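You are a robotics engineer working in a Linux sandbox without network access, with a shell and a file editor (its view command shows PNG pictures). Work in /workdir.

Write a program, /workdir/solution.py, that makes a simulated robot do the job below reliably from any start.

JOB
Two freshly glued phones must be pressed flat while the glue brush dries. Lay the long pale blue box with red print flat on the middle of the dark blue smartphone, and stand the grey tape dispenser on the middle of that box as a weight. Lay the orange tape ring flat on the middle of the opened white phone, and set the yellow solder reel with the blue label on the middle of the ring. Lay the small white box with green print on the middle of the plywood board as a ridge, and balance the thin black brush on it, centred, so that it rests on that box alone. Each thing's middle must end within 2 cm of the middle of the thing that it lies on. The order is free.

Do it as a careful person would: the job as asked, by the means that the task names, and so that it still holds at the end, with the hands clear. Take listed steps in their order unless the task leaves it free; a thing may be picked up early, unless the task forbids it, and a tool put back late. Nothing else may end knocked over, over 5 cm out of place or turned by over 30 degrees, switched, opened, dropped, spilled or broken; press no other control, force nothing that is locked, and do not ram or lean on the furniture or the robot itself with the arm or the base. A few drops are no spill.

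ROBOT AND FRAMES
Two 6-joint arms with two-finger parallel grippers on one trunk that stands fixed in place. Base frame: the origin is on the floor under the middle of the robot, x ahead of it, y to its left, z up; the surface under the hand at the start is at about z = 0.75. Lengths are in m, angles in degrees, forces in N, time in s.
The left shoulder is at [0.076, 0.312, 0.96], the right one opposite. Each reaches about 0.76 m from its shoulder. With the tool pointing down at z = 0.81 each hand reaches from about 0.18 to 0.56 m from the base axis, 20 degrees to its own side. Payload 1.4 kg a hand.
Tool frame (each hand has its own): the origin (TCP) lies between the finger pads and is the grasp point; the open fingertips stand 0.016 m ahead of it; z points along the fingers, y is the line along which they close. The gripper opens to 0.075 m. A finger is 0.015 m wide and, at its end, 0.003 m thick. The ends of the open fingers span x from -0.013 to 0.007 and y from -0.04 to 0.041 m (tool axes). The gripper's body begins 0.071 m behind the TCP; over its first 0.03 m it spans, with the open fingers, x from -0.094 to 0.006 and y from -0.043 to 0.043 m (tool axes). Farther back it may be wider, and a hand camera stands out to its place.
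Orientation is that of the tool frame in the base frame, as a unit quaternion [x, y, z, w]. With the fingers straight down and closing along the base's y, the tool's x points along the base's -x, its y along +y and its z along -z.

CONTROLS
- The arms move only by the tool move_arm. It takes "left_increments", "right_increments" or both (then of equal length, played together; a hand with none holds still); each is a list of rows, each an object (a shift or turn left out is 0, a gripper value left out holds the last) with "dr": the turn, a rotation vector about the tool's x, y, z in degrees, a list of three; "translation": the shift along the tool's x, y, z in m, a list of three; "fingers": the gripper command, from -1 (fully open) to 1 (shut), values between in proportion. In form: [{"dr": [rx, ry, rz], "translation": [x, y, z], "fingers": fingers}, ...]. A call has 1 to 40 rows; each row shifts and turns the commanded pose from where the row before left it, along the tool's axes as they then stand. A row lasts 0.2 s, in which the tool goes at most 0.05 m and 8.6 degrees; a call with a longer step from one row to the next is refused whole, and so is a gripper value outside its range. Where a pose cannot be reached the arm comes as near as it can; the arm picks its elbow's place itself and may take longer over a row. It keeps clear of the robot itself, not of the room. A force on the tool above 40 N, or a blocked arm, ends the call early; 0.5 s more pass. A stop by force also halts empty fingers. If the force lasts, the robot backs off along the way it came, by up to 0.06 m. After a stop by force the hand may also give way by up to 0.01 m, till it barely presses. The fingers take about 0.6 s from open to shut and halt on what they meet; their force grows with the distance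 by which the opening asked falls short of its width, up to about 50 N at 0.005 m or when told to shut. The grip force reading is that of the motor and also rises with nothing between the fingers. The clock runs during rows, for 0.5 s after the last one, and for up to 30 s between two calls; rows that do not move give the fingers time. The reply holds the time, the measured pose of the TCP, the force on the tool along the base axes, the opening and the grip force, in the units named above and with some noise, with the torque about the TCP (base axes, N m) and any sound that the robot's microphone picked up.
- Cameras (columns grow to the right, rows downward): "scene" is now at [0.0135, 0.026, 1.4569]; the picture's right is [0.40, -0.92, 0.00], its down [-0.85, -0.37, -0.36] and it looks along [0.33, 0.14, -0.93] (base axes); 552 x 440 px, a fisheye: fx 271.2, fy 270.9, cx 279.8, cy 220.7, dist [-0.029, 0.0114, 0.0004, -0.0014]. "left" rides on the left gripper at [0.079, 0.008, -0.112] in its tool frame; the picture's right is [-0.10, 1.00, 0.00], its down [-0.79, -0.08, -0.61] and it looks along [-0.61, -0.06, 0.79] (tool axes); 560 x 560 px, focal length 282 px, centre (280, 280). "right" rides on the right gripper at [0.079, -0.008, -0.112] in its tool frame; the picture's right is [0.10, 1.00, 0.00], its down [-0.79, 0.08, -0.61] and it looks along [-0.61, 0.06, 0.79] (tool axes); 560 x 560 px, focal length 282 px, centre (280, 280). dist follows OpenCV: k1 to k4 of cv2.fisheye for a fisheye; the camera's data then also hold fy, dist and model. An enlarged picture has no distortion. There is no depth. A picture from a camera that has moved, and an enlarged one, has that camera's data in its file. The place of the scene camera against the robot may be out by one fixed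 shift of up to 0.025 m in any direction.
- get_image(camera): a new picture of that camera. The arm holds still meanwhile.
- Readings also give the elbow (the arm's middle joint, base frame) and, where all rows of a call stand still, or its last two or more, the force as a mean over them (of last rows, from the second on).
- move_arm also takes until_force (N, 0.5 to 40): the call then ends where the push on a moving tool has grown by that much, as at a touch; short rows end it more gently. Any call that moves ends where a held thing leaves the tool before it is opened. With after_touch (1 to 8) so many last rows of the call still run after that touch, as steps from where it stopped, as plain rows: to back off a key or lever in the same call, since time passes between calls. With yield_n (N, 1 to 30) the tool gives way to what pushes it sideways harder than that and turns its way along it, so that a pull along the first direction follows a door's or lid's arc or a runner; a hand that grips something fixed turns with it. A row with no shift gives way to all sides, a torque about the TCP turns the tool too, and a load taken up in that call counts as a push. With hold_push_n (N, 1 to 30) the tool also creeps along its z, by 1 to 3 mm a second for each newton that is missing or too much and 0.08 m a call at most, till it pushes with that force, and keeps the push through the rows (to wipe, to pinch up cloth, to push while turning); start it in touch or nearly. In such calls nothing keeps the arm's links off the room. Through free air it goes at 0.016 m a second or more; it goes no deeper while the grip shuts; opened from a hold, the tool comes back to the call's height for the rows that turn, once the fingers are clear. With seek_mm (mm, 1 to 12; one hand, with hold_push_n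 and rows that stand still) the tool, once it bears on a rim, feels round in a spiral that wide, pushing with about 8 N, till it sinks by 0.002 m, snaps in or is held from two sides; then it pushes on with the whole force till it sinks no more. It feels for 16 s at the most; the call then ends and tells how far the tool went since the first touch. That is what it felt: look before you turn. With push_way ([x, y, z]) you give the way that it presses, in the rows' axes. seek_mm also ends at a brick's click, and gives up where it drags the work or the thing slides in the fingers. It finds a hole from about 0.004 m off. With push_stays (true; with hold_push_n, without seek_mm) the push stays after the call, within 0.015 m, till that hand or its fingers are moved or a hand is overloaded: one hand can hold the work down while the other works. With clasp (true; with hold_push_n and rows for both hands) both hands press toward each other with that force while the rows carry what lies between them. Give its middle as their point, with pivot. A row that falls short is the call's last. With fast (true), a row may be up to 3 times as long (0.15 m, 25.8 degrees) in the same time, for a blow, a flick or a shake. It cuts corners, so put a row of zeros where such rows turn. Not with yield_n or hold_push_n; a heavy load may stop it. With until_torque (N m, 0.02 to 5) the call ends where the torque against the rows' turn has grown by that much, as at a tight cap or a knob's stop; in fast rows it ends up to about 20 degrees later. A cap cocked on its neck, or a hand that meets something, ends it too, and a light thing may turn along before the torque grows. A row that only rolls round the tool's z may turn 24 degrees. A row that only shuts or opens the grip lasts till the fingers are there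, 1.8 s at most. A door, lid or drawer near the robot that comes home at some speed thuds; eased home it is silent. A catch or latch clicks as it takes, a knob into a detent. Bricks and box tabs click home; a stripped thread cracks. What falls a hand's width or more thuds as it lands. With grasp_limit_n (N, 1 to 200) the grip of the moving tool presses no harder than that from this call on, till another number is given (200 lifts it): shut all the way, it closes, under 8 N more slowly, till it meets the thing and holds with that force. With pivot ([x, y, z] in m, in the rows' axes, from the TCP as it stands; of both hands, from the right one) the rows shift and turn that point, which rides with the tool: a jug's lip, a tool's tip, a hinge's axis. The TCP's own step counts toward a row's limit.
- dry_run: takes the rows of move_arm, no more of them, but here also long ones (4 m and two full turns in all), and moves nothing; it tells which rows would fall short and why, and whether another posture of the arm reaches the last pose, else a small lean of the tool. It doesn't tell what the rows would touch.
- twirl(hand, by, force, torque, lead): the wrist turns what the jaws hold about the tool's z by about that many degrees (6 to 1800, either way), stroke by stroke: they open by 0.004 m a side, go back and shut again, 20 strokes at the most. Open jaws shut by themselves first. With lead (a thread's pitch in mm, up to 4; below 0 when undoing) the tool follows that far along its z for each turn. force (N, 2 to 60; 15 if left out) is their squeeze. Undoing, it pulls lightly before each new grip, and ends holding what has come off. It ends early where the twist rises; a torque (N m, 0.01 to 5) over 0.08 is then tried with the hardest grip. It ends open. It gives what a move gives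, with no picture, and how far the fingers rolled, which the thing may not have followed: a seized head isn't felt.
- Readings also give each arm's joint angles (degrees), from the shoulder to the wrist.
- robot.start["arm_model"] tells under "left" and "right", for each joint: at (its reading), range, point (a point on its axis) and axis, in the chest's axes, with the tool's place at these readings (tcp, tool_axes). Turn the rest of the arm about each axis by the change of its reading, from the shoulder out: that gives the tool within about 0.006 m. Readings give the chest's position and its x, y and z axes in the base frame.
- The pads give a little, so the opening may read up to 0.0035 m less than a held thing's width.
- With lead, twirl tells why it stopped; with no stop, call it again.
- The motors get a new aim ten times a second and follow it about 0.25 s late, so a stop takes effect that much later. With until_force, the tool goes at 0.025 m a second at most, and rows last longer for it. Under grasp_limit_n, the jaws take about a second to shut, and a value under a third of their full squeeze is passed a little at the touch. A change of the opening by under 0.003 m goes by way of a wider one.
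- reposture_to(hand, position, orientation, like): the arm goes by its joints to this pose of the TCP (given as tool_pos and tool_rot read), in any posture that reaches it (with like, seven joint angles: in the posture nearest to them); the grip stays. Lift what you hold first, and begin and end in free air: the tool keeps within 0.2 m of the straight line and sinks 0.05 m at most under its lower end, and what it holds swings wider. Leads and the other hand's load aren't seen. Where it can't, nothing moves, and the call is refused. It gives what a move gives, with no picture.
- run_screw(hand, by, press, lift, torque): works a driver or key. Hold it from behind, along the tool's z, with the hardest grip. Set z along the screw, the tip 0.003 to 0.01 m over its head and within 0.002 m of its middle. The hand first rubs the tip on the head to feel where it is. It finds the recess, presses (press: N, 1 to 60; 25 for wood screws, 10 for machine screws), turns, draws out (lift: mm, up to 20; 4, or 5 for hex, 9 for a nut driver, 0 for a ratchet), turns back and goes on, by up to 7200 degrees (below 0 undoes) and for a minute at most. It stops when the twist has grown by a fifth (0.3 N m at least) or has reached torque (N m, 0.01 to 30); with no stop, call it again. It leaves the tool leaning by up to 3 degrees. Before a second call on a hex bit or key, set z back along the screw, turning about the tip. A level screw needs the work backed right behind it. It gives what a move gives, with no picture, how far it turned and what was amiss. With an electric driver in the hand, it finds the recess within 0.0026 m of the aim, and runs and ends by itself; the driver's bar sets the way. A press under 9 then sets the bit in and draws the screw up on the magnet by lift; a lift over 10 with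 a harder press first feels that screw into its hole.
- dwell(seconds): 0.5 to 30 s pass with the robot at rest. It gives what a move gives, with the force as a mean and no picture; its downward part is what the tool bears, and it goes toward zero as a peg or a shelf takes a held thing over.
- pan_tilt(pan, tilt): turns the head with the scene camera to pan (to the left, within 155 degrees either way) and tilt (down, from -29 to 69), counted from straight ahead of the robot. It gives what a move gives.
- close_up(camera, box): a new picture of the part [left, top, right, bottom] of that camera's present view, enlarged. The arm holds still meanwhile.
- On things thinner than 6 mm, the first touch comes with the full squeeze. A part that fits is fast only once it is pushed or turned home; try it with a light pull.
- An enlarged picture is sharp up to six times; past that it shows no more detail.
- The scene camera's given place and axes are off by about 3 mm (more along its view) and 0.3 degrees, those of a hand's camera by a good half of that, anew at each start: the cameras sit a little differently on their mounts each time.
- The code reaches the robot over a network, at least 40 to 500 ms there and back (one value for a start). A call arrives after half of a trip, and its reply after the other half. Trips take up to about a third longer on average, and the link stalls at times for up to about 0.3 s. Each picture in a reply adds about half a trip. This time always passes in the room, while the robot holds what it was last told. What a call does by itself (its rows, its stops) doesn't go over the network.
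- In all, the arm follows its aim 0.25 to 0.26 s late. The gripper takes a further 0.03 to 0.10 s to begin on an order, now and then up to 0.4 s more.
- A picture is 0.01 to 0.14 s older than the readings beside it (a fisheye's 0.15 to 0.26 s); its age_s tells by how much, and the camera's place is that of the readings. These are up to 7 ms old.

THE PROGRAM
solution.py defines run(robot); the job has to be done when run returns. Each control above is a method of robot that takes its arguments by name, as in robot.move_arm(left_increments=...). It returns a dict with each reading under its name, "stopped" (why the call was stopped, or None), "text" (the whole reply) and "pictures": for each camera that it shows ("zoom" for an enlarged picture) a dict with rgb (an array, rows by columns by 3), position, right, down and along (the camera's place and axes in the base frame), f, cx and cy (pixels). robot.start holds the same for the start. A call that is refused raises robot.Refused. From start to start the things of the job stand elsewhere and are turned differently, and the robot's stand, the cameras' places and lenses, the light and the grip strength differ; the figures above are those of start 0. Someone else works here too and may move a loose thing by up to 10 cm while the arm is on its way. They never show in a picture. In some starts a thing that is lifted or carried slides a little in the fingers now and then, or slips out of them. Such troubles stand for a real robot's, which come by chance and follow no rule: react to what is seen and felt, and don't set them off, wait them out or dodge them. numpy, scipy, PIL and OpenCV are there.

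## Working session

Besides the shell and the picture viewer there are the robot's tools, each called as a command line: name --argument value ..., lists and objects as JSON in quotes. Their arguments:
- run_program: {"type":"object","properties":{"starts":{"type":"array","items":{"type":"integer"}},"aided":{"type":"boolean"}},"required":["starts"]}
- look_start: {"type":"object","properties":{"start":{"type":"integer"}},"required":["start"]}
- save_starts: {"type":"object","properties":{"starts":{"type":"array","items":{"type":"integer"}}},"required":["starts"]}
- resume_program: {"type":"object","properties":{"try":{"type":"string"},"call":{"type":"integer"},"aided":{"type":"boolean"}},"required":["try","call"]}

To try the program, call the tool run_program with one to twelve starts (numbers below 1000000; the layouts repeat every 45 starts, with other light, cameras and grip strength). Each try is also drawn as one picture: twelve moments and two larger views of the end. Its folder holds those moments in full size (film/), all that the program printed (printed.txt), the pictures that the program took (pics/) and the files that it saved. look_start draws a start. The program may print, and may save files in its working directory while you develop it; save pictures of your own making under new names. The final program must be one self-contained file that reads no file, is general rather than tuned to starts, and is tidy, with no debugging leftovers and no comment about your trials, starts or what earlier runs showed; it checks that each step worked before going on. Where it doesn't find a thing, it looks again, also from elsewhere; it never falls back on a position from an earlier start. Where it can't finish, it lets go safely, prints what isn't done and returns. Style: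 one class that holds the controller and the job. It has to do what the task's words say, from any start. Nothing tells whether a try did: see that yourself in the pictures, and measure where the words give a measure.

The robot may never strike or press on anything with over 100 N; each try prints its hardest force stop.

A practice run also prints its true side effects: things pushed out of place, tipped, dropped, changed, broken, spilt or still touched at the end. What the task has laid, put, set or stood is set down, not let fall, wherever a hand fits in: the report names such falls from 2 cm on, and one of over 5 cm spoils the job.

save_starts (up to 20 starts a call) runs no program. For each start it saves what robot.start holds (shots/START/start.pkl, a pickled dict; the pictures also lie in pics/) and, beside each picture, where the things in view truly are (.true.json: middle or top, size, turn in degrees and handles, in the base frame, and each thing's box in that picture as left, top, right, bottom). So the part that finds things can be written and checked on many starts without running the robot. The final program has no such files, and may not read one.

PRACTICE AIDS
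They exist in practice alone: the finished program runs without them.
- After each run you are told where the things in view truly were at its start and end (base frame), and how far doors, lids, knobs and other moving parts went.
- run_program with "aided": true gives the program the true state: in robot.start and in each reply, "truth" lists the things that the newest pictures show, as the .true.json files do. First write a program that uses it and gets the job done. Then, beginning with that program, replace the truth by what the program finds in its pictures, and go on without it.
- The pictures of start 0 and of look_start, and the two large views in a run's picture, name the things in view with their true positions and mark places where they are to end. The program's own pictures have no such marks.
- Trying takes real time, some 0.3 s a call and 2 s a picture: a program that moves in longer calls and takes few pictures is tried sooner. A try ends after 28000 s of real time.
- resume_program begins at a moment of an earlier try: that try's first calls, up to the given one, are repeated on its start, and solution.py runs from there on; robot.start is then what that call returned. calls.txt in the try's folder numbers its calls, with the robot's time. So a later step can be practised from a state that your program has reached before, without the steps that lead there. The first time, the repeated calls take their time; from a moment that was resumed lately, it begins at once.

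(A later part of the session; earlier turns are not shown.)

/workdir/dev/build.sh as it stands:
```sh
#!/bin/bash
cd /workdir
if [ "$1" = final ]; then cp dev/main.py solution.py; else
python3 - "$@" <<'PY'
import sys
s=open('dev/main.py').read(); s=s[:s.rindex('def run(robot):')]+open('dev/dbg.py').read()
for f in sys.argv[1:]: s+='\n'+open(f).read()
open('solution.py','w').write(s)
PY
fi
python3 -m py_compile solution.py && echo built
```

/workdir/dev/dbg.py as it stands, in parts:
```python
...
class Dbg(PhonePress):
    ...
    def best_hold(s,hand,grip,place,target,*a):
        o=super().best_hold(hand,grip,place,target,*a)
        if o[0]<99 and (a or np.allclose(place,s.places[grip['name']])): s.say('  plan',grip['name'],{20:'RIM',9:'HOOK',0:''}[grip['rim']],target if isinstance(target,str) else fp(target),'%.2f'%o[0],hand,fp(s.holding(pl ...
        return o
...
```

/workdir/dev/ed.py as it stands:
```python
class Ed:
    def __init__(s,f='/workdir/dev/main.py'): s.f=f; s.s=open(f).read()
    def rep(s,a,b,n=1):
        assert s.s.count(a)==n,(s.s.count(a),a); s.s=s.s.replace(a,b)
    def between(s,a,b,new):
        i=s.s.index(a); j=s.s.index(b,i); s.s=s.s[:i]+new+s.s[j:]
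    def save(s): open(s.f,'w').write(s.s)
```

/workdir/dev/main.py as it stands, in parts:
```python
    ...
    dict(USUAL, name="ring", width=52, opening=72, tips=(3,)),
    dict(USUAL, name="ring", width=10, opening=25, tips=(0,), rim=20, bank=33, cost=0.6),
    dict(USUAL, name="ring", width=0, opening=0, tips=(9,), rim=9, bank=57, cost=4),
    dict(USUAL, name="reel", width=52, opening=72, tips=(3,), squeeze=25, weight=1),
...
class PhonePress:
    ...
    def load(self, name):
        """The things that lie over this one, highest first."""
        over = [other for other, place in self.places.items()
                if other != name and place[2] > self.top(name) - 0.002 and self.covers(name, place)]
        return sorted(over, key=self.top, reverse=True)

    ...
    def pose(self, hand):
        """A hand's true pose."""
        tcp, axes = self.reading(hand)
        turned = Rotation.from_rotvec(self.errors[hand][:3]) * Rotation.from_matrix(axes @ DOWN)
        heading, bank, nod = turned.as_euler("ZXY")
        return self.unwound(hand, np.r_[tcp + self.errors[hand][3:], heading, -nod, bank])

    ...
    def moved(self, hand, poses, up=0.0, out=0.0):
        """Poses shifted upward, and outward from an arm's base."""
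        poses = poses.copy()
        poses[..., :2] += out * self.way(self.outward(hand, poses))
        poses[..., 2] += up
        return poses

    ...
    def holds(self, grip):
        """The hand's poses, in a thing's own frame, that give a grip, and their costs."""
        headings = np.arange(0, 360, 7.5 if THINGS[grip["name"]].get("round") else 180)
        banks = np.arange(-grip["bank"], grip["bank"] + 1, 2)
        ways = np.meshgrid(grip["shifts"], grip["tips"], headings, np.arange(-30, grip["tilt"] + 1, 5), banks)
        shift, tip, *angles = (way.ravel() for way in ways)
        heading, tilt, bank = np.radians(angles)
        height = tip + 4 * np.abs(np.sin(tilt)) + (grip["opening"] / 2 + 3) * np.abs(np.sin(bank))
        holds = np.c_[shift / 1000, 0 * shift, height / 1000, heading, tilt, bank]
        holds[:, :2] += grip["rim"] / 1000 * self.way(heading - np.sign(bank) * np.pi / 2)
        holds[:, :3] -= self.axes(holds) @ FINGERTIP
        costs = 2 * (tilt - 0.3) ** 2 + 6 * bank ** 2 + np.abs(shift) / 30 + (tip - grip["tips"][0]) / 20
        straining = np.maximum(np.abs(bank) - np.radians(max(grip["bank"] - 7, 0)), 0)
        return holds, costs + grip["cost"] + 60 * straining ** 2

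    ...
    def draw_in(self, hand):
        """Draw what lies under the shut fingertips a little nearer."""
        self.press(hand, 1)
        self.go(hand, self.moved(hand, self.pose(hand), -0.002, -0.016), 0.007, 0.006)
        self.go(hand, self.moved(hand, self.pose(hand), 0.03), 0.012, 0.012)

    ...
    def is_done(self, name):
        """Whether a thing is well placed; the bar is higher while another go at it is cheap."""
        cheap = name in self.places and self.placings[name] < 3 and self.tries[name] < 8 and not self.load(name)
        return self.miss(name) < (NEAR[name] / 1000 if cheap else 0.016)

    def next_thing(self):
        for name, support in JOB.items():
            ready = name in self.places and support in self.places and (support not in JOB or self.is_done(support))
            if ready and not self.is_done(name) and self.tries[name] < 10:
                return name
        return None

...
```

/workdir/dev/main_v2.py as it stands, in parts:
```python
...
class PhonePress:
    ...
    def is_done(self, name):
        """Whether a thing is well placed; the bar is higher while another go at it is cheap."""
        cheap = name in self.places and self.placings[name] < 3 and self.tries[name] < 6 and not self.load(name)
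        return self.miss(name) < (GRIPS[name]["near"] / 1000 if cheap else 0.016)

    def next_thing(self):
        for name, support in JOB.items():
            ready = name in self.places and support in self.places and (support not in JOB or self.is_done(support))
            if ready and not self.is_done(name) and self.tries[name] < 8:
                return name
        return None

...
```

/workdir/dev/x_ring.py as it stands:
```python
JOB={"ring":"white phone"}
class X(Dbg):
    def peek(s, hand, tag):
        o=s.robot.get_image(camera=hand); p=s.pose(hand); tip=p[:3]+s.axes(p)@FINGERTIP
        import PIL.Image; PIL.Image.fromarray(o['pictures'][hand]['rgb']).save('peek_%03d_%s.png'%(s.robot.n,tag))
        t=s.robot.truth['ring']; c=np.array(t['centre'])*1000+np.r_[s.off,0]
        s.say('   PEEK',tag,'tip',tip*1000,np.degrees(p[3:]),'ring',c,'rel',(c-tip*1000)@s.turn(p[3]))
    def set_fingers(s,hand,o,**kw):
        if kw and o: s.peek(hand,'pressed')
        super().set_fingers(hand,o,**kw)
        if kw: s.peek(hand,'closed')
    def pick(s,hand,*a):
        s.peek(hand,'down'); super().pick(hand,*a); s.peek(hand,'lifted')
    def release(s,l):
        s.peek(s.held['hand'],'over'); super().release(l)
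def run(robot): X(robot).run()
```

run_program --starts '[0,45,34,32,41]' --aided true

```text
start 0: the program ran to its end; ended at 188 s after 113 calls; force stops 0; side effects: none; picture: runs/017_start0/film.png
truly, at the start (base frame, m): blue cable box middle [0.483, 0.219, 0.762], turned 90.0 degrees; blue smartphone middle [0.56, 0.117, 0.754], turned 180.0 degrees; tape dispenser middle [0.426, 0.404, 0.786], turned -180.0 degrees; heat tape roll middle [0.765, 0.092, 0.756], turned 174.0 degrees; opened white phone middle [0.58, -0.1, 0.753], turned 90.0 degrees; small white cable box middle [0.497, -0.13, 0.765], turned 90.0 degrees; plywood work board middle [0.393, 0.001, 0.754], turned 93.0 degrees; black board brush middle [0.437, -0.365, 0.758], turned 180.0 degrees; red screwdriver middle [0.4, 0.511, 0.756], turned 90.0 degrees; phone battery middle [0.58, -0.128, 0.754], turned 91.0 degrees; tweezers leg middle [0.323, -0.45, 0.754], turned to -0.0 degrees (shut 0.0, open 5.0); steel tweezers middle [0.317, -0.44, 0.754], turned 90.0 degrees; pale phone mid-frame middle [0.42, -0.45, 0.753], turned 90.0 degrees
truly, at the end (base frame, m): blue cable box middle [0.483, 0.219, 0.762], turned 90.0 degrees; blue smartphone middle [0.56, 0.117, 0.754], turned 180.0 degrees; tape dispenser middle [0.426, 0.404, 0.786], turned -180.0 degrees; heat tape roll middle [0.575, -0.096, 0.762], turned -161.0 degrees; opened white phone middle [0.58, -0.1, 0.753], turned 90.0 degrees; solder reel middle [0.63, -0.231, 0.763], turned 90.0 degrees; small white cable box middle [0.497, -0.13, 0.765], turned 90.0 degrees; plywood work board middle [0.393, 0.001, 0.754], turned 93.0 degrees; black board brush middle [0.437, -0.365, 0.758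], turned 180.0 degrees; steel tweezers middle [0.317, -0.44, 0.754], turned 90.0 degrees; tweezers leg middle [0.323, -0.45, 0.754], turned to -0.0 degrees (shut 0.0, open 5.0); red screwdriver middle [0.4, 0.511, 0.756], turned 90.0 degrees; pale phone mid-frame middle [0.42, -0.45, 0.753], turned 90.0 degrees; white adaptor box middle [0.565, -0.55, 0.78], turned 86.0 degrees
truly, parts that move: tweezers leg turns from 0 (shut) to 5 (open) degrees: -0 at the start, -0 to -0 on the way, -0 at the end; far board screw turns from 0 (shut) to 360 (open) degrees: 0 at the start, 0 to 0 on the way, 0 at the end; near board screw turns from 0 (shut) to 360 (open) degrees: 0 at the start, 0 to 0 on the way, 0 at the end
Trouble: the left hand cannot take the ring from where it is.
The job is done.

start 45: the program ran to its end; ended at 159 s after 95 calls; force stops 0; side effects: none; picture: runs/017_start45/film.png
truly, at the start (base frame, m): blue cable box middle [0.483, 0.219, 0.762], turned 90.0 degrees; blue smartphone middle [0.56, 0.117, 0.754], turned 180.0 degrees; tape dispenser middle [0.426, 0.404, 0.786], turned -180.0 degrees; heat tape roll middle [0.765, 0.092, 0.756], turned 174.0 degrees; opened white phone middle [0.58, -0.1, 0.753], turned 90.0 degrees; solder reel middle [0.63, -0.231, 0.763], turned 90.0 degrees; small white cable box middle [0.497, -0.13, 0.765], turned 90.0 degrees; plywood work board middle [0.393, 0.001, 0.754], turned 93.0 degrees; black board brush middle [0.437, -0.365, 0.758], turned 180.0 degrees; red screwdriver middle [0.4, 0.511, 0.756], turned 90.0 degrees; phone battery middle [0.58, -0.128, 0.754], turned 91.0 degrees; steel tweezers middle [0.317, -0.44, 0.754], turned 90.0 degrees; tweezers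 leg middle [0.323, -0.45, 0.754], turned to -0.0 degrees (shut 0.0, open 5.0)
truly, at the end (base frame, m): blue cable box middle [0.483, 0.219, 0.762], turned 90.0 degrees; blue smartphone middle [0.56, 0.117, 0.754], turned 180.0 degrees; tape dispenser middle [0.426, 0.404, 0.786], turned -180.0 degrees; heat tape roll middle [0.787, 0.1, 0.756], turned 177.0 degrees; opened white phone middle [0.58, -0.1, 0.753], turned 90.0 degrees; solder reel middle [0.63, -0.231, 0.763], turned 90.0 degrees; small white cable box middle [0.497, -0.13, 0.765], turned 90.0 degrees; plywood work board middle [0.393, 0.001, 0.754], turned 93.0 degrees; black board brush middle [0.437, -0.365, 0.758], turned 180.0 degrees; steel tweezers middle [0.317, -0.44, 0.754], turned 90.0 degrees; tweezers leg middle [0.323, -0.45, 0.754], turned to -0.0 degrees (shut 0.0, open 5.0); red screwdriver middle [0.4, 0.511, 0.756], turned 90.0 degrees; pale phone mid-frame middle [0.42, -0.45, 0.753], turned 90.0 degrees; white adaptor box middle [0.565, -0.55, 0.78], turned 86.0 degrees
truly, parts that move: tweezers leg turns from 0 (shut) to 5 (open) degrees: -0 at the start, -0 to -0 on the way, -0 at the end
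Trouble: the fingers did not close on the ring.
Trouble: the left hand cannot take the ring from where it is.
Trouble: no hand can bring the ring to its place.
Trouble: no hand can bring the ring to its place.
Trouble: no hand can bring the ring to its place.
Trouble: no hand can bring the ring to its place.
Trouble: no hand can bring the ring to its place.
Trouble: no hand can bring the ring to its place.
Not done: the ring is not on the middle of the white phone.

start 34: the program ran to its end; ended at 79 s after 59 calls; force stops 0; side effects: none; picture: runs/017_start34/film.png
truly, at the start (base frame, m): blue cable box middle [0.327, 0.257, 0.762], turned 90.0 degrees; blue smartphone middle [0.51, 0.068, 0.754], turned -180.0 degrees; tape dispenser middle [0.451, 0.281, 0.786], turned -180.0 degrees; heat tape roll middle [0.703, 0.013, 0.756], turned -84.0 degrees; opened white phone middle [0.53, -0.15, 0.753], turned 90.0 degrees; solder reel middle [0.58, -0.281, 0.763], turned 90.0 degrees; small white cable box middle [0.336, -0.248, 0.765], turned 90.0 degrees; plywood work board middle [0.356, 0.005, 0.754], turned -72.0 degrees; black board brush middle [0.45, -0.407, 0.758], turned -180.0 degrees; red screwdriver middle [0.35, 0.461, 0.756], turned 90.0 degrees; dark phone mid-frame middle [0.64, 0.195, 0.753], turned 82.0 degrees; phone battery middle [0.53, -0.178, 0.754], turned 92.0 degrees; red glue box middle [0.625, 0.41, 0.81], turned 95.0 degrees; red tool kit box middle [0.64, 0.402, 0.771], turned 84.0 degrees; small green sensor board middle [0.72, 0.11, 0.75], turned 90.0 degrees; flux tin middle [0.751, 0.252, 0.767], turned 90.0 degrees
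truly, at the end (base frame, m): blue cable box middle [0.327, 0.257, 0.762], turned 90.0 degrees; blue smartphone middle [0.51, 0.068, 0.754], turned -180.0 degrees; tape dispenser middle [0.451, 0.281, 0.786], turned -180.0 degrees; heat tape roll middle [0.531, -0.147, 0.762], turned -72.0 degrees; opened white phone middle [0.53, -0.15, 0.753], turned 90.0 degrees; solder reel middle [0.58, -0.281, 0.763], turned 90.0 degrees; small white cable box middle [0.336, -0.248, 0.765], turned 90.0 degrees; plywood work board middle [0.356, 0.005, 0.754], turned -72.0 degrees; black board brush middle [0.45, -0.407, 0.758], turned -180.0 degrees; steel tweezers middle [0.267, -0.49, 0.754], turned 90.0 degrees; red screwdriver middle [0.35, 0.461, 0.756], turned 90.0 degrees; tweezers leg middle [0.273, -0.5, 0.754], turned to -0.0 degrees (shut 0.0, open 5.0); pale phone mid-frame middle [0.37, -0.5, 0.753], turned 90.0 degrees; white adaptor box middle [0.515, -0.6, 0.78], turned 86.0 degrees; phone battery middle [0.53, -0.178, 0.754], turned 92.0 degrees
truly, parts that move: tweezers leg turns from 0 (shut) to 5 (open) degrees: -0 at the start, -0 to -0 on the way, -0 at the end; far board screw turns from 0 (shut) to 360 (open) degrees: 0 at the start, 0 to 0 on the way, 0 at the end; near board screw turns from 0 (shut) to 360 (open) degrees: 0 at the start, 0 to 0 on the way, 0 at the end
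The job is done.

start 32: the program ran to its end; ended at 91 s after 59 calls; force stops 0; side effects: none; picture: runs/017_start32/film.png
truly, at the start (base frame, m): blue cable box middle [0.298, 0.188, 0.762], turned 90.0 degrees; blue smartphone middle [0.51, 0.068, 0.754], turned -180.0 degrees; tape dispenser middle [0.448, 0.29, 0.786], turned -180.0 degrees; heat tape roll middle [0.703, 0.058, 0.756], turned 107.0 degrees; opened white phone middle [0.53, -0.15, 0.753], turned 90.0 degrees; solder reel middle [0.58, -0.281, 0.763], turned 90.0 degrees; small white cable box middle [0.408, -0.218, 0.765], turned 90.0 degrees; plywood work board middle [0.317, -0.038, 0.754], turned -10.0 degrees; black board brush middle [0.313, -0.365, 0.758], turned -180.0 degrees; phone battery middle [0.53, -0.178, 0.754], turned 92.0 degrees; red screwdriver middle [0.35, 0.461, 0.756], turned 90.0 degrees; dark phone mid-frame middle [0.64, 0.195, 0.753], turned 82.0 degrees; tweezers leg middle [0.273, -0.5, 0.754], turned to -0.0 degrees (shut 0.0, open 5.0); steel tweezers middle [0.267, -0.49, 0.754], turned 90.0 degrees
truly, at the end (base frame, m): blue cable box middle [0.298, 0.188, 0.762], turned 90.0 degrees; blue smartphone middle [0.51, 0.068, 0.754], turned -180.0 degrees; tape dispenser middle [0.448, 0.29, 0.786], turned -180.0 degrees; heat tape roll middle [0.526, -0.146, 0.762], turned 108.0 degrees; opened white phone middle [0.53, -0.15, 0.753], turned 90.0 degrees; solder reel middle [0.58, -0.281, 0.763], turned 90.0 degrees; small white cable box middle [0.408, -0.218, 0.765], turned 90.0 degrees; plywood work board middle [0.317, -0.038, 0.754], turned -10.0 degrees; black board brush middle [0.313, -0.365, 0.758], turned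 -180.0 degrees; red screwdriver middle [0.35, 0.461, 0.756], turned 90.0 degrees; steel tweezers middle [0.267, -0.49, 0.754], turned 90.0 degrees; tweezers leg middle [0.273, -0.5, 0.754], turned to -0.0 degrees (shut 0.0, open 5.0); pale phone mid-frame middle [0.37, -0.5, 0.753], turned 90.0 degrees; phone battery middle [0.531, -0.179, 0.754], turned 91.0 degrees; white adaptor box middle [0.515, -0.6, 0.78], turned 86.0 degrees; red glue box middle [0.625, 0.41, 0.81], turned 95.0 degrees
truly, parts that move: tweezers leg turns from 0 (shut) to 5 (open) degrees: -0 at the start, -0 to -0 on the way, -0 at the end; far board screw turns from 0 (shut) to 360 (open) degrees: 0 at the start, 0 to 0 on the way, 0 at the end; near board screw turns from 0 (shut) to 360 (open) degrees: 0 at the start, 0 to 0 on the way, 0 at the end
The job is done.

start 41: the program ran to its end; ended at 87 s after 62 calls; force stops 0; side effects: none; picture: runs/017_start41/film.png
truly, at the start (base frame, m): blue cable box middle [0.38, 0.227, 0.762], turned 90.0 degrees; blue smartphone middle [0.61, 0.168, 0.754], turned -180.0 degrees; tape dispenser middle [0.557, 0.327, 0.786], turned -180.0 degrees; heat tape roll middle [0.697, -0.022, 0.756], turned -7.0 degrees; opened white phone middle [0.63, -0.05, 0.753], turned 90.0 degrees; solder reel middle [0.68, -0.181, 0.763], turned 90.0 degrees; small white cable box middle [0.487, -0.199, 0.765], turned 90.0 degrees; plywood work board middle [0.5, 0.05, 0.754], turned 90.0 degrees; black board brush middle [0.456, -0.277, 0.758], turned -180.0 degrees; steel tweezers middle [0.367, -0.39, 0.754], turned 90.0 degrees; tweezers leg middle [0.373, -0.4, 0.754], turned to -0.0 degrees (shut 0.0, open 5.0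); phone battery middle [0.63, -0.078, 0.754], turned 92.0 degrees; pale phone mid-frame middle [0.47, -0.4, 0.753], turned 90.0 degrees; dark phone mid-frame middle [0.74, 0.295, 0.753], turned 82.0 degrees
truly, at the end (base frame, m): blue cable box middle [0.38, 0.227, 0.762], turned 90.0 degrees; blue smartphone middle [0.61, 0.168, 0.754], turned -180.0 degrees; tape dispenser middle [0.557, 0.327, 0.786], turned -180.0 degrees; heat tape roll middle [0.628, -0.047, 0.762], turned 19.0 degrees; opened white phone middle [0.628, -0.05, 0.753], turned 91.0 degrees; solder reel middle [0.68, -0.181, 0.763], turned 90.0 degrees; small white cable box middle [0.487, -0.199, 0.765], turned 90.0 degrees; plywood work board middle [0.5, 0.05, 0.754], turned 90.0 degrees; black board brush middle [0.456, -0.277, 0.758], turned -180.0 degrees; steel tweezers middle [0.367, -0.39, 0.754], turned 90.0 degrees; tweezers leg middle [0.373, -0.4, 0.754], turned to -0.0 degrees (shut 0.0, open 5.0); pale phone mid-frame middle [0.47, -0.4, 0.753], turned 90.0 degrees; red screwdriver middle [0.45, 0.561, 0.756], turned 90.0 degrees; white adaptor box middle [0.615, -0.5, 0.78], turned 86.0 degrees
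truly, parts that move: tweezers leg turns from 0 (shut) to 5 (open) degrees: -0 at the start, -0 to -0 on the way, -0 at the end; phone power key slides from 0 (shut) to 1 (open) mm: -0 at the start, -0 to -0 on the way, -0 at the end; near board screw turns from 0 (shut) to 360 (open) degrees: 0 at the start, 0 to 0 on the way, 0 at the end; far board screw turns from 0 (shut) to 360 (open) degrees: 0 at the start, 0 to 0 on the way, 0 at the end
The job is done.
```

```bash
cd /workdir; for s in 0 45 34 32 41; do cut -c1-150 runs/017_start$s/dbg.txt | grep "PEEK\|TROUBLE\|text\|ADVANCE\|fingers 0\|track white" | cut -c10-; grep -o "TRUE.*" runs/017_start$s/dbg.txt | tail -1; echo; done
```

```text
 ADVANCE ring [769 81 750 177]
 TROUBLE RuntimeError('the left hand cannot take the ring from where it is')
 ADVANCE ring [769 81 750 177]
     fingers 0 -> 0.0 38.1 [0 0 0 0 -0 -0]
 ADVANCE ring [754 86 750 273]
    PEEK down tip [736.2  77.4 763. ] [-64.6  44.9  35. ] ring [751.8  86.  756. ] rel [-1.1 17.8 -7. ]
    PEEK pressed tip [737.2  77.2 761. ] [-64.1  46.1  36.1] ring [751.8  86.  756. ] rel [-1.5 17.  -5. ]
    PEEK closed tip [736.7  78.5 758.4] [-64.   46.1  36.4] ring [752.8  86.  756. ] rel [ 0.3 17.7 -2.4]
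     fingers 0 -> 6.7 30.5 [3 -1 4 0 1 1]
    PEEK closed tip [740.5  77.1 761.6] [-62.8  48.6  39. ] ring [756.8  90.  765. ] rel [-4.  20.4  3.4]
    PEEK lifted tip [736.5  78.1 776.7] [-63.3  47.3  37.7] ring [750.8  93.  780. ] rel [-6.9 19.5  3.3]
    track white phone True stay 1.77 seen 0.84 best 1.79 [2 -3 0 1]   (1 0)
    PEEK over tip [ 569.1 -125.3  773.1] [-55.9  49.1   0.4] ring [ 580.8 -110.   764. ] rel [-6.1 18.3 -9.1]
TRUE {'ring': 6}

 ADVANCE ring [755 88 750 87]
    PEEK down tip [736.8  78.4 765. ] [-63.3  44.6  38.8] ring [755.1  88.1 756. ] rel [-0.5 20.7 -9. ]
    PEEK pressed tip [737.4  78.8 761.1] [-62.3  46.1  40.1] ring [755.1  88.1 756. ] rel [-0.  20.  -5.1]
    PEEK closed tip [737.7  80.3 758.1] [-62.3  46.3  40.4] ring [757.1  89.1 756. ] rel [ 1.2 21.3 -2.1]
     fingers 0 -> 0.2 38.8 [-3 1 -4 -1 -1 -0]
    PEEK closed tip [736.1  80.6 753.2] [-62.1  47.   41.4] ring [768.1  92.1 756. ] rel [ 4.8 33.6  2.8]
 TROUBLE RuntimeError('the fingers did not close on the ring')
 ADVANCE ring [778 95 750 3]
     fingers 0 -> 0.0 28.3 [0 0 0 -0 -0 -0]
 TROUBLE RuntimeError('the left hand cannot take the ring from where it is')
     fingers 0 -> 0.0 28.9 [3 -1 7 -1 1 -1]
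 ADVANCE ring [778 95 750 3]
 TROUBLE RuntimeError('no hand can bring the ring to its place')
 ADVANCE ring [778 95 750 3]
 TROUBLE RuntimeError('no hand can bring the ring to its place')
 ADVANCE ring [778 95 750 3]
 TROUBLE RuntimeError('no hand can bring the ring to its place')
 ADVANCE ring [778 95 750 3]
 TROUBLE RuntimeError('no hand can bring the ring to its place')
 ADVANCE ring [778 95 750 3]
 TROUBLE RuntimeError('no hand can bring the ring to its place')
 ADVANCE ring [778 95 750 3]
 TROUBLE RuntimeError('no hand can bring the ring to its place')
TRUE {}

 ADVANCE ring [696 15 750 177]
    PEEK down tip [678.8   6.7 760.8] [-62.8  45.   23. ] ring [696.1  13.7 756. ] rel [ 1.7 18.6 -4.8]
    PEEK pressed tip [678.7   6.6 757.2] [-62.5  45.8  23.5] ring [696.1  13.7 756. ] rel [ 1.8 18.7 -1.2]
    PEEK closed tip [678.3   6.6 755.5] [-62.6  45.9  23.5] ring [696.1  13.7 756. ] rel [ 1.9 19.   0.5]
     fingers 0 -> 7.4 37.2 [2 -1 2 0 1 1]
    PEEK closed tip [681.    4.4 757.5] [-62.1  48.1  24.6] ring [698.1  16.7 763. ] rel [-2.8 20.9  5.5]
    PEEK lifted tip [682.5   1.9 783.6] [-62.   48.6  24.8] ring [700.1  15.7 788. ] rel [-3.9 22.1  4.4]
    track white phone True stay 1.80 seen 0.85 best 1.80 [0 -2 0 -1]   (2 0)
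    PEEK over tip [ 510.5 -162.3  770.4] [-58.5  48.3   0.1] ring [ 526.1 -147.3  767. ] rel [-4.6 21.1 -3.4]
TRUE {'ring': 3}

 ADVANCE ring [705 64 750 273]
    PEEK down tip [690.5  51.2 763. ] [-49.3  45.4  23.2] ring [700.9  64.1 756. ] rel [-3.  16.4 -7. ]
    PEEK pressed tip [689.6  50.9 759.4] [-48.9  46.3  23.6] ring [700.9  64.1 756. ] rel [-2.6 17.2 -3.4]
    PEEK closed tip [688.8  49.8 757.5] [-49.3  46.2  23.4] ring [700.9  64.1 756. ] rel [-2.9 18.5 -1.5]
     fingers 0 -> 8.9 17.2 [2 -2 1 1 1 0]
    PEEK closed tip [691.8  48.8 758.4] [-48.3  48.4  24.2] ring [702.9  63.1 761. ] rel [-3.3 17.8  2.6]
    PEEK lifted tip [689.1  50.1 775.7] [-48.7  47.3  24. ] ring [699.9  65.1 778. ] rel [-4.1 18.   2.3]
    track white phone True stay 1.91 seen 0.83 best 1.91 [0 -2 0 0]   (1 -0)
    PEEK over tip [ 514.9 -160.8  770.3] [-51.7  48.9  -0.1] ring [ 527.9 -145.9  764. ] rel [-3.6 19.5 -6.3]
TRUE {'ring': 6}

 ADVANCE ring [688 -18 750 273]
    PEEK down tip [681.  -39.2 759.7] [-12.4  44.3  28.8] ring [687.5 -20.  756. ] rel [ 2.2 20.2 -3.7]
    PEEK pressed tip [679.8 -39.9 758.8] [-12.   45.3  29.5] ring [687.5 -20.  756. ] rel [ 3.4 21.1 -2.8]
    PEEK closed tip [678.4 -40.6 757.1] [-12.1  45.   29.2] ring [687.5 -20.  756. ] rel [ 4.6 22.  -1.1]
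     fingers 0 -> 6.6 45.7 [3 2 3 0 1 1]
    PEEK closed tip [681.3 -38.8 759.5] [-11.1  47.2  30.5] ring [686.5 -21.  768. ] rel [ 1.7 18.5  8.5]
    PEEK lifted tip [677.8 -39.9 774.3] [-11.6  46.   29.8] ring [682.5 -23.  781. ] rel [ 1.2 17.5  6.7]
    track white phone True stay 1.76 seen 1.00 best 1.76 [-2 -1 0 0]   (3 1)
    PEEK over tip [621.8 -66.8 769.3] [ 6.6 47.3  0.1] ring [619.5 -45.  764. ] rel [ 0.2 21.9 -5.3]
TRUE {'ring': 3}
```

```bash
cd /workdir; python3 - <<'EOF'
import sys; sys.path.insert(0,'/workdir/dev')
from ed import Ed
e=Ed()
e.rep("rim=20, bank=39, cost=0.6","rim=20, bank=33, cost=0.6")
e.rep("tips=(8,), rim=5, bank=57, cost=1.5","tips=(9,), rim=9, bank=57, cost=4")
e.rep('''np.radians(grip["bank"] - 9), 0) * (grip["bank"] > 0)
        return holds, costs + grip["cost"] + 60 * straining ** 2''','''np.radians(max(grip["bank"] - 7, 0)), 0)
        return holds, costs + grip["cost"] + 60 * straining ** 2''')
e.rep("self.moved(hand, self.pose(hand), 0, -0.016), 0.006, 0.006)","self.moved(hand, self.pose(hand), -0.002, -0.016), 0.007, 0.006)")
e.rep("self.tries[name] < 8:","self.tries[name] < 10:")
e.rep("self.tries[name] < 6 and not self.load(name)","self.tries[name] < 8 and not self.load(name)")
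e.save()
e=Ed('/workdir/dev/dbg.py'); e.rep("5:'HOOK'","9:'HOOK'"); e.save()
EOF
dev/build.sh dev/x_ring.py; cd dev; python3 mock.py "[0,6,44]" | cut -c1-130;  python3 mock.py "[0]" "[0.02,-0.085,0.023,-0.008,-0.0155,0.0085]" | cut -c1-230
```

```text
built
0 HOOK [745 93 775 -66 45 43]|rig l45 RIM31 3.9|rel r25 0.0|whx r15 0.3|brh r15 0.3|blx l25 0.6|dir l35 0.5 w0.5 
6 rig l45 RIM31 4.1|rel r15 0.0|whx l30 0.2|brh r15 0.1|blx l15 0.5|dir l25 0.4 w0.4 
44 rig l45 RIM29 3.3|rel r15 0.0|whx l30 0.2|brh r15 0.1|blx l15 0.5|dir l15 0.4 w0.5 
0 HOOK [744 93 774 -66 45 49]|HOOK [729 98 775 -66 45 43]|rig l45 RIM31 4.2|rel r30 0.1|whx r15 0.3|brh r15 0.3|blx l30 0.7|dir l35 0.5 w0.3 
```

run_program --starts '[0,45,90,135]' --aided true

```text
start 0: the program ran to its end; ended at 142 s after 85 calls; force stops 0; side effects: none; picture: runs/018_start0/film.png
truly, at the start (base frame, m): blue cable box middle [0.483, 0.219, 0.762], turned 90.0 degrees; blue smartphone middle [0.56, 0.117, 0.754], turned 180.0 degrees; tape dispenser middle [0.426, 0.404, 0.786], turned -180.0 degrees; heat tape roll middle [0.765, 0.092, 0.756], turned 174.0 degrees; opened white phone middle [0.58, -0.1, 0.753], turned 90.0 degrees; small white cable box middle [0.497, -0.13, 0.765], turned 90.0 degrees; plywood work board middle [0.393, 0.001, 0.754], turned 93.0 degrees; black board brush middle [0.437, -0.365, 0.758], turned 180.0 degrees; red screwdriver middle [0.4, 0.511, 0.756], turned 90.0 degrees; phone battery middle [0.58, -0.128, 0.754], turned 91.0 degrees; tweezers leg middle [0.323, -0.45, 0.754], turned to -0.0 degrees (shut 0.0, open 5.0); steel tweezers middle [0.317, -0.44, 0.754], turned 90.0 degrees; pale phone mid-frame middle [0.42, -0.45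, 0.753], turned 90.0 degrees
truly, at the end (base frame, m): blue cable box middle [0.483, 0.219, 0.762], turned 90.0 degrees; blue smartphone middle [0.56, 0.117, 0.754], turned 180.0 degrees; tape dispenser middle [0.426, 0.404, 0.786], turned -180.0 degrees; heat tape roll middle [0.577, -0.1, 0.762], turned 176.0 degrees; opened white phone middle [0.58, -0.1, 0.753], turned 90.0 degrees; solder reel middle [0.63, -0.231, 0.763], turned 90.0 degrees; small white cable box middle [0.497, -0.13, 0.765], turned 90.0 degrees; plywood work board middle [0.393, 0.001, 0.754], turned 93.0 degrees; black board brush middle [0.437, -0.365, 0.758], turned 180.0 degrees; steel tweezers middle [0.317, -0.44, 0.754], turned 90.0 degrees; tweezers leg middle [0.323, -0.45, 0.754], turned to -0.0 degrees (shut 0.0, open 5.0); red screwdriver middle [0.4, 0.511, 0.756], turned 90.0 degrees; pale phone mid-frame middle [0.42, -0.45, 0.753], turned 90.0 degrees; white adaptor box middle [0.565, -0.55, 0.78], turned 86.0 degrees
truly, parts that move: tweezers leg turns from 0 (shut) to 5 (open) degrees: -0 at the start, -0 to -0 on the way, -0 at the end; near board screw turns from 0 (shut) to 360 (open) degrees: 0 at the start, 0 to 0 on the way, 0 at the end; far board screw turns from 0 (shut) to 360 (open) degrees: 0 at the start, 0 to 0 on the way, 0 at the end
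The job is done.

start 45: the program ran to its end; ended at 157 s after 106 calls; force stops 0; side effects: none; picture: runs/018_start45/film.png
truly, at the start (base frame, m): blue cable box middle [0.483, 0.219, 0.762], turned 90.0 degrees; blue smartphone middle [0.56, 0.117, 0.754], turned 180.0 degrees; tape dispenser middle [0.426, 0.404, 0.786], turned -180.0 degrees; heat tape roll middle [0.765, 0.092, 0.756], turned 174.0 degrees; opened white phone middle [0.58, -0.1, 0.753], turned 90.0 degrees; solder reel middle [0.63, -0.231, 0.763], turned 90.0 degrees; small white cable box middle [0.497, -0.13, 0.765], turned 90.0 degrees; plywood work board middle [0.393, 0.001, 0.754], turned 93.0 degrees; black board brush middle [0.437, -0.365, 0.758], turned 180.0 degrees; red screwdriver middle [0.4, 0.511, 0.756], turned 90.0 degrees; phone battery middle [0.58, -0.128, 0.754], turned 91.0 degrees; steel tweezers middle [0.317, -0.44, 0.754], turned 90.0 degrees; tweezers leg middle [0.323, -0.45, 0.754], turned to -0.0 degrees (shut 0.0, open 5.0)
truly, at the end (base frame, m): blue cable box middle [0.483, 0.219, 0.762], turned 90.0 degrees; blue smartphone middle [0.56, 0.117, 0.754], turned 180.0 degrees; tape dispenser middle [0.426, 0.404, 0.786], turned -180.0 degrees; heat tape roll middle [0.578, -0.099, 0.762], turned 178.0 degrees; opened white phone middle [0.58, -0.1, 0.753], turned 90.0 degrees; solder reel middle [0.63, -0.231, 0.763], turned 90.0 degrees; small white cable box middle [0.497, -0.13, 0.765], turned 90.0 degrees; plywood work board middle [0.393, 0.001, 0.754], turned 93.0 degrees; black board brush middle [0.437, -0.365, 0.758], turned 180.0 degrees; steel tweezers middle [0.317, -0.44, 0.754], turned 90.0 degrees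; tweezers leg middle [0.323, -0.45, 0.754], turned to -0.0 degrees (shut 0.0, open 5.0); red screwdriver middle [0.4, 0.511, 0.756], turned 90.0 degrees; pale phone mid-frame middle [0.42, -0.45, 0.753], turned 90.0 degrees; white adaptor box middle [0.565, -0.55, 0.78], turned 86.0 degrees
truly, parts that move: tweezers leg turns from 0 (shut) to 5 (open) degrees: -0 at the start, -0 to -0 on the way, -0 at the end; far board screw turns from 0 (shut) to 360 (open) degrees: 0 at the start, 0 to 0 on the way, 0 at the end; near board screw turns from 0 (shut) to 360 (open) degrees: 0 at the start, 0 to 0 on the way, 0 at the end
Trouble: the left hand cannot take the ring from where it is.
The job is done.

start 90: the program ran to its end; ended at 134 s after 87 calls; force stops 0; side effects: none; picture: runs/018_start90/film.png
truly, at the start (base frame, m): blue cable box middle [0.483, 0.219, 0.762], turned 90.0 degrees; blue smartphone middle [0.56, 0.117, 0.754], turned 180.0 degrees; tape dispenser middle [0.426, 0.404, 0.786], turned -180.0 degrees; heat tape roll middle [0.765, 0.092, 0.756], turned 174.0 degrees; opened white phone middle [0.58, -0.1, 0.753], turned 90.0 degrees; solder reel middle [0.63, -0.231, 0.763], turned 90.0 degrees; small white cable box middle [0.497, -0.13, 0.765], turned 90.0 degrees; plywood work board middle [0.393, 0.001, 0.754], turned 93.0 degrees; black board brush middle [0.437, -0.365, 0.758], turned 180.0 degrees; phone battery middle [0.58, -0.128, 0.754], turned 91.0 degrees; red screwdriver middle [0.4, 0.511, 0.756], turned 90.0 degrees; steel tweezers middle [0.317, -0.44, 0.754], turned 90.0 degrees; tweezers leg middle [0.323, -0.45, 0.754], turned to -0.0 degrees (shut 0.0, open 5.0); dark phone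 mid-frame middle [0.69, 0.245, 0.753], turned 82.0 degrees; pale phone mid-frame middle [0.42, -0.45, 0.753], turned 90.0 degrees
truly, at the end (base frame, m): blue cable box middle [0.483, 0.219, 0.762], turned 90.0 degrees; blue smartphone middle [0.56, 0.117, 0.754], turned 180.0 degrees; tape dispenser middle [0.426, 0.404, 0.786], turned -180.0 degrees; heat tape roll middle [0.577, -0.105, 0.762], turned 165.0 degrees; opened white phone middle [0.58, -0.1, 0.753], turned 90.0 degrees; solder reel middle [0.63, -0.231, 0.763], turned 90.0 degrees; small white cable box middle [0.497, -0.13, 0.765], turned 90.0 degrees; plywood work board middle [0.393, 0.001, 0.754], turned 93.0 degrees; black board brush middle [0.437, -0.365, 0.758], turned 180.0 degrees; steel tweezers middle [0.317, -0.44, 0.754], turned 90.0 degrees; tweezers leg middle [0.323, -0.45, 0.754], turned to -0.0 degrees (shut 0.0, open 5.0); red screwdriver middle [0.4, 0.511, 0.756], turned 90.0 degrees; pale phone mid-frame middle [0.42, -0.45, 0.753], turned 90.0 degrees; white adaptor box middle [0.565, -0.55, 0.78], turned 86.0 degrees
truly, parts that move: tweezers leg turns from 0 (shut) to 5 (open) degrees: -0 at the start, -0 to -0 on the way, -0 at the end; near board screw turns from 0 (shut) to 360 (open) degrees: 0 at the start, 0 to 0 on the way, 0 at the end; far board screw turns from 0 (shut) to 360 (open) degrees: 0 at the start, 0 to 0 on the way, 0 at the end
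The job is done.

start 135: the program ran to its end; ended at 210 s after 131 calls; force stops 0; side effects: none; picture: runs/018_start135/film.png
truly, at the start (base frame, m): blue cable box middle [0.483, 0.219, 0.762], turned 90.0 degrees; blue smartphone middle [0.56, 0.117, 0.754], turned 180.0 degrees; tape dispenser middle [0.426, 0.404, 0.786], turned -180.0 degrees; heat tape roll middle [0.765, 0.092, 0.756], turned 174.0 degrees; opened white phone middle [0.58, -0.1, 0.753], turned 90.0 degrees; small white cable box middle [0.497, -0.13, 0.765], turned 90.0 degrees; plywood work board middle [0.393, 0.001, 0.754], turned 93.0 degrees; black board brush middle [0.437, -0.365, 0.758], turned 180.0 degrees; red screwdriver middle [0.4, 0.511, 0.756], turned 90.0 degrees; red glue box middle [0.675, 0.46, 0.81], turned 95.0 degrees; phone battery middle [0.58, -0.128, 0.754], turned 91.0 degrees; red tool kit box middle [0.69, 0.452, 0.771], turned 84.0 degrees; steel tweezers middle [0.317, -0.44, 0.754], turned 90.0 degrees; tweezers leg middle [0.323, -0.45, 0.754], turned to -0.0 degrees (shut 0.0, open 5.0)
truly, at the end (base frame, m): blue cable box middle [0.483, 0.219, 0.762], turned 90.0 degrees; blue smartphone middle [0.56, 0.117, 0.754], turned 180.0 degrees; tape dispenser middle [0.426, 0.404, 0.786], turned -180.0 degrees; heat tape roll middle [0.581, -0.1, 0.762], turned 168.0 degrees; opened white phone middle [0.58, -0.1, 0.753], turned 90.0 degrees; solder reel middle [0.63, -0.231, 0.763], turned 90.0 degrees; small white cable box middle [0.497, -0.13, 0.765], turned 90.0 degrees; plywood work board middle [0.393, 0.001, 0.754], turned 93.0 degrees; black board brush middle [0.437, -0.365, 0.758], turned 180.0 degrees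; steel tweezers middle [0.317, -0.44, 0.754], turned 90.0 degrees; tweezers leg middle [0.323, -0.45, 0.754], turned to -0.0 degrees (shut 0.0, open 5.0); red screwdriver middle [0.4, 0.511, 0.756], turned 90.0 degrees; pale phone mid-frame middle [0.42, -0.45, 0.753], turned 90.0 degrees; white adaptor box middle [0.565, -0.55, 0.78], turned 86.0 degrees
truly, parts that move: tweezers leg turns from 0 (shut) to 5 (open) degrees: -0 at the start, -0 to -0 on the way, -0 at the end; far board screw turns from 0 (shut) to 360 (open) degrees: 0 at the start, 0 to 0 on the way, 0 at the end; near board screw turns from 0 (shut) to 360 (open) degrees: 0 at the start, 0 to 0 on the way, 0 at the end
Trouble: the left hand cannot take the ring from where it is.
The job is done.
```

```bash
cd /workdir; for s in 0 45 90 135; do cut -c1-150 runs/018_start$s/dbg.txt | grep "PEEK down\|PEEK lifted\|TROUBLE\|text\|ADVANCE\|fingers 0\|HOOK" | cut -c10- | uniq | head -24; grep -o "TRUE.*" runs/018_start$s/dbg.txt | tail -1; echo; done
```

```text
 ADVANCE ring [769 81 750 177]
   plan ring HOOK white phone 9.30 left [748 83 773 290 45 47]
   plan ring HOOK [392 -11 759 0] 9.03 left [748 83 773 290 45 47]
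   plan ring HOOK [397 -101 759 0] 9.01 left [748 83 773 290 45 47]
   plan ring HOOK [387 79 759 0] 9.04 left [748 83 773 290 45 47]
     fingers 0 -> 0.1 36.7 [-0 0 0 0 0 -0]
   plan ring HOOK white phone 9.69 left [748 83 773 290 45 47]
   plan ring HOOK white phone 9.78 left [747 83 773 290 45 49]
 ADVANCE ring [754 85 750 3]
   plan ring HOOK white phone 8.23 left [733 86 774 295 45 41]
   plan ring HOOK [392 -11 759 0] 8.03 left [733 86 774 295 45 41]
   plan ring HOOK [397 -101 759 0] 8.02 left [733 86 774 295 45 41]
   plan ring HOOK [387 79 759 0] 8.04 left [733 86 774 295 45 41]
    PEEK down tip [736.2  73.4 763.1] [-57.   45.1  33. ] ring [751.7  85.6 756. ] rel [-1.8 19.6 -7.1]
     fingers 0 -> 6.9 31.0 [2 -2 2 0 1 1]
    PEEK lifted tip [740.5  73.4 779.7] [-55.7  48.4  36.3] ring [752.7  83.6 784. ] rel [-1.6 15.8  4.3]
TRUE {'ring': 3}

 ADVANCE ring [758 89 750 87]
   plan ring HOOK white phone 7.93 left [738 89 774 297 45 41]
   plan ring HOOK [385 -4 759 0] 7.92 left [738 89 774 297 45 41]
   plan ring HOOK [392 -94 759 0] 7.91 left [738 89 774 297 45 41]
   plan ring HOOK [379 85 759 0] 7.93 left [738 89 774 297 45 41]
 TROUBLE RuntimeError('the left hand cannot take the ring from where it is')
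 ADVANCE ring [759 89 750 87]
   plan ring HOOK white phone 9.32 left [738 88 773 297 45 47]
   plan ring HOOK [385 -4 759 0] 9.20 left [738 88 773 297 45 47]
   plan ring HOOK [392 -94 759 0] 9.20 left [738 88 773 297 45 47]
   plan ring HOOK [379 85 759 0] 9.22 left [738 88 773 297 45 47]
     fingers 0 -> 0.0 35.0 [0 0 -0 -0 -0 -0]
   plan ring HOOK white phone 9.54 left [738 88 773 297 45 47]
   plan ring HOOK white phone 9.47 left [738 88 773 297 45 47]
   plan ring HOOK white phone 9.63 left [738 88 773 297 45 47]
 ADVANCE ring [746 93 750 0]
   plan ring HOOK white phone 8.30 left [725 92 774 300 45 41]
   plan ring HOOK [385 -4 759 0] 8.12 left [725 92 774 300 45 41]
   plan ring HOOK [392 -94 759 0] 8.11 left [725 92 774 300 45 41]
   plan ring HOOK [379 85 759 0] 8.14 left [725 92 774 300 45 41]
    PEEK down tip [727.3  82.6 761.7] [-60.1  44.8  32.9] ring [745.3  92.7 756. ] rel [ 0.2 20.6 -5.7]
     fingers 0 -> 7.9 26.0 [3 -2 2 1 1 1]
    PEEK lifted tip [731.7  79.1 788. ] [-58.  49.  36.] ring [750.3  90.7 791. ] rel [-0. 22.  3.]
TRUE {'ring': 2}

 ADVANCE ring [788 84 750 -3]
   plan ring HOOK [411 -7 759 0] 11.27 left [766 86 773 290 45 51]
   plan ring HOOK [406 82 759 0] 11.29 left [766 86 773 290 45 51]
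   plan ring HOOK [416 -97 759 0] 11.26 left [766 86 773 290 45 51]
     fingers 0 -> 0.0 34.4 [1 0 0 -0 -0 0]
   plan ring HOOK [416 -97 759 0] 9.56 left [766 86 773 290 45 49]
   plan ring HOOK [416 -97 759 0] 9.47 left [766 86 773 290 45 49]
 ADVANCE ring [774 88 750 180]
   plan ring HOOK white phone 8.37 left [754 87 774 300 45 41]
   plan ring HOOK [411 -7 759 0] 8.15 left [754 87 774 300 45 41]
   plan ring HOOK [406 82 759 0] 8.17 left [754 87 774 300 45 41]
   plan ring HOOK [416 -97 759 0] 8.14 left [754 87 774 300 45 41]
    PEEK down tip [757.8  77.1 765. ] [-59.6  45.6  33.3] ring [771.2  87.6 756. ] rel [-2.3 16.9 -9. ]
     fingers 0 -> 6.4 17.6 [1 -1 2 0 1 0]
    PEEK lifted tip [759.4  75.2 778.9] [-57.8  49.   35.3] ring [770.2  83.6 785. ] rel [-1.4 13.6  6.1]
TRUE {'ring': 6}

 ADVANCE ring [749 85 750 267]
   plan ring HOOK white phone 7.35 left [730 86 774 297 45 37]
   plan ring HOOK [377 -5 759 0] 7.34 left [730 86 774 297 45 37]
   plan ring HOOK [382 -95 759 0] 7.33 left [730 86 774 297 45 37]
   plan ring HOOK [373 85 759 0] 7.36 left [730 86 774 297 45 37]
 TROUBLE RuntimeError('the left hand cannot take the ring from where it is')
 ADVANCE ring [749 85 750 267]
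   plan ring HOOK white phone 9.94 left [728 87 773 290 45 49]
   plan ring HOOK [377 -5 759 0] 9.53 left [728 87 773 290 45 49]
   plan ring HOOK [382 -95 759 0] 9.51 left [728 87 773 290 45 49]
   plan ring HOOK [373 85 759 0] 9.54 left [728 87 773 290 45 49]
     fingers 0 -> 0.1 35.6 [0 0 0 0 0 -0]
   plan ring HOOK white phone 10.04 left [728 87 773 290 45 49]
   plan ring HOOK white phone 10.16 left [728 87 773 290 45 49]
 ADVANCE ring [735 89 750 93]
   plan ring HOOK white phone 8.69 left [715 90 774 295 45 43]
   plan ring HOOK [377 -5 759 0] 8.24 left [715 90 774 295 45 43]
   plan ring HOOK [382 -95 759 0] 8.24 left [715 90 774 295 45 43]
   plan ring HOOK [373 85 759 0] 8.26 left [715 90 774 295 45 43]
     fingers 0 -> 0.1 36.0 [-0 1 0 -0 0 0]
   plan ring HOOK white phone 8.61 left [715 90 774 295 45 43]
   plan ring HOOK white phone 8.75 left [715 90 774 295 45 43]
 ADVANCE ring [728 90 750 96]
   plan ring HOOK white phone 8.24 left [709 90 774 298 45 39]
TRUE {'ring': 1}
```

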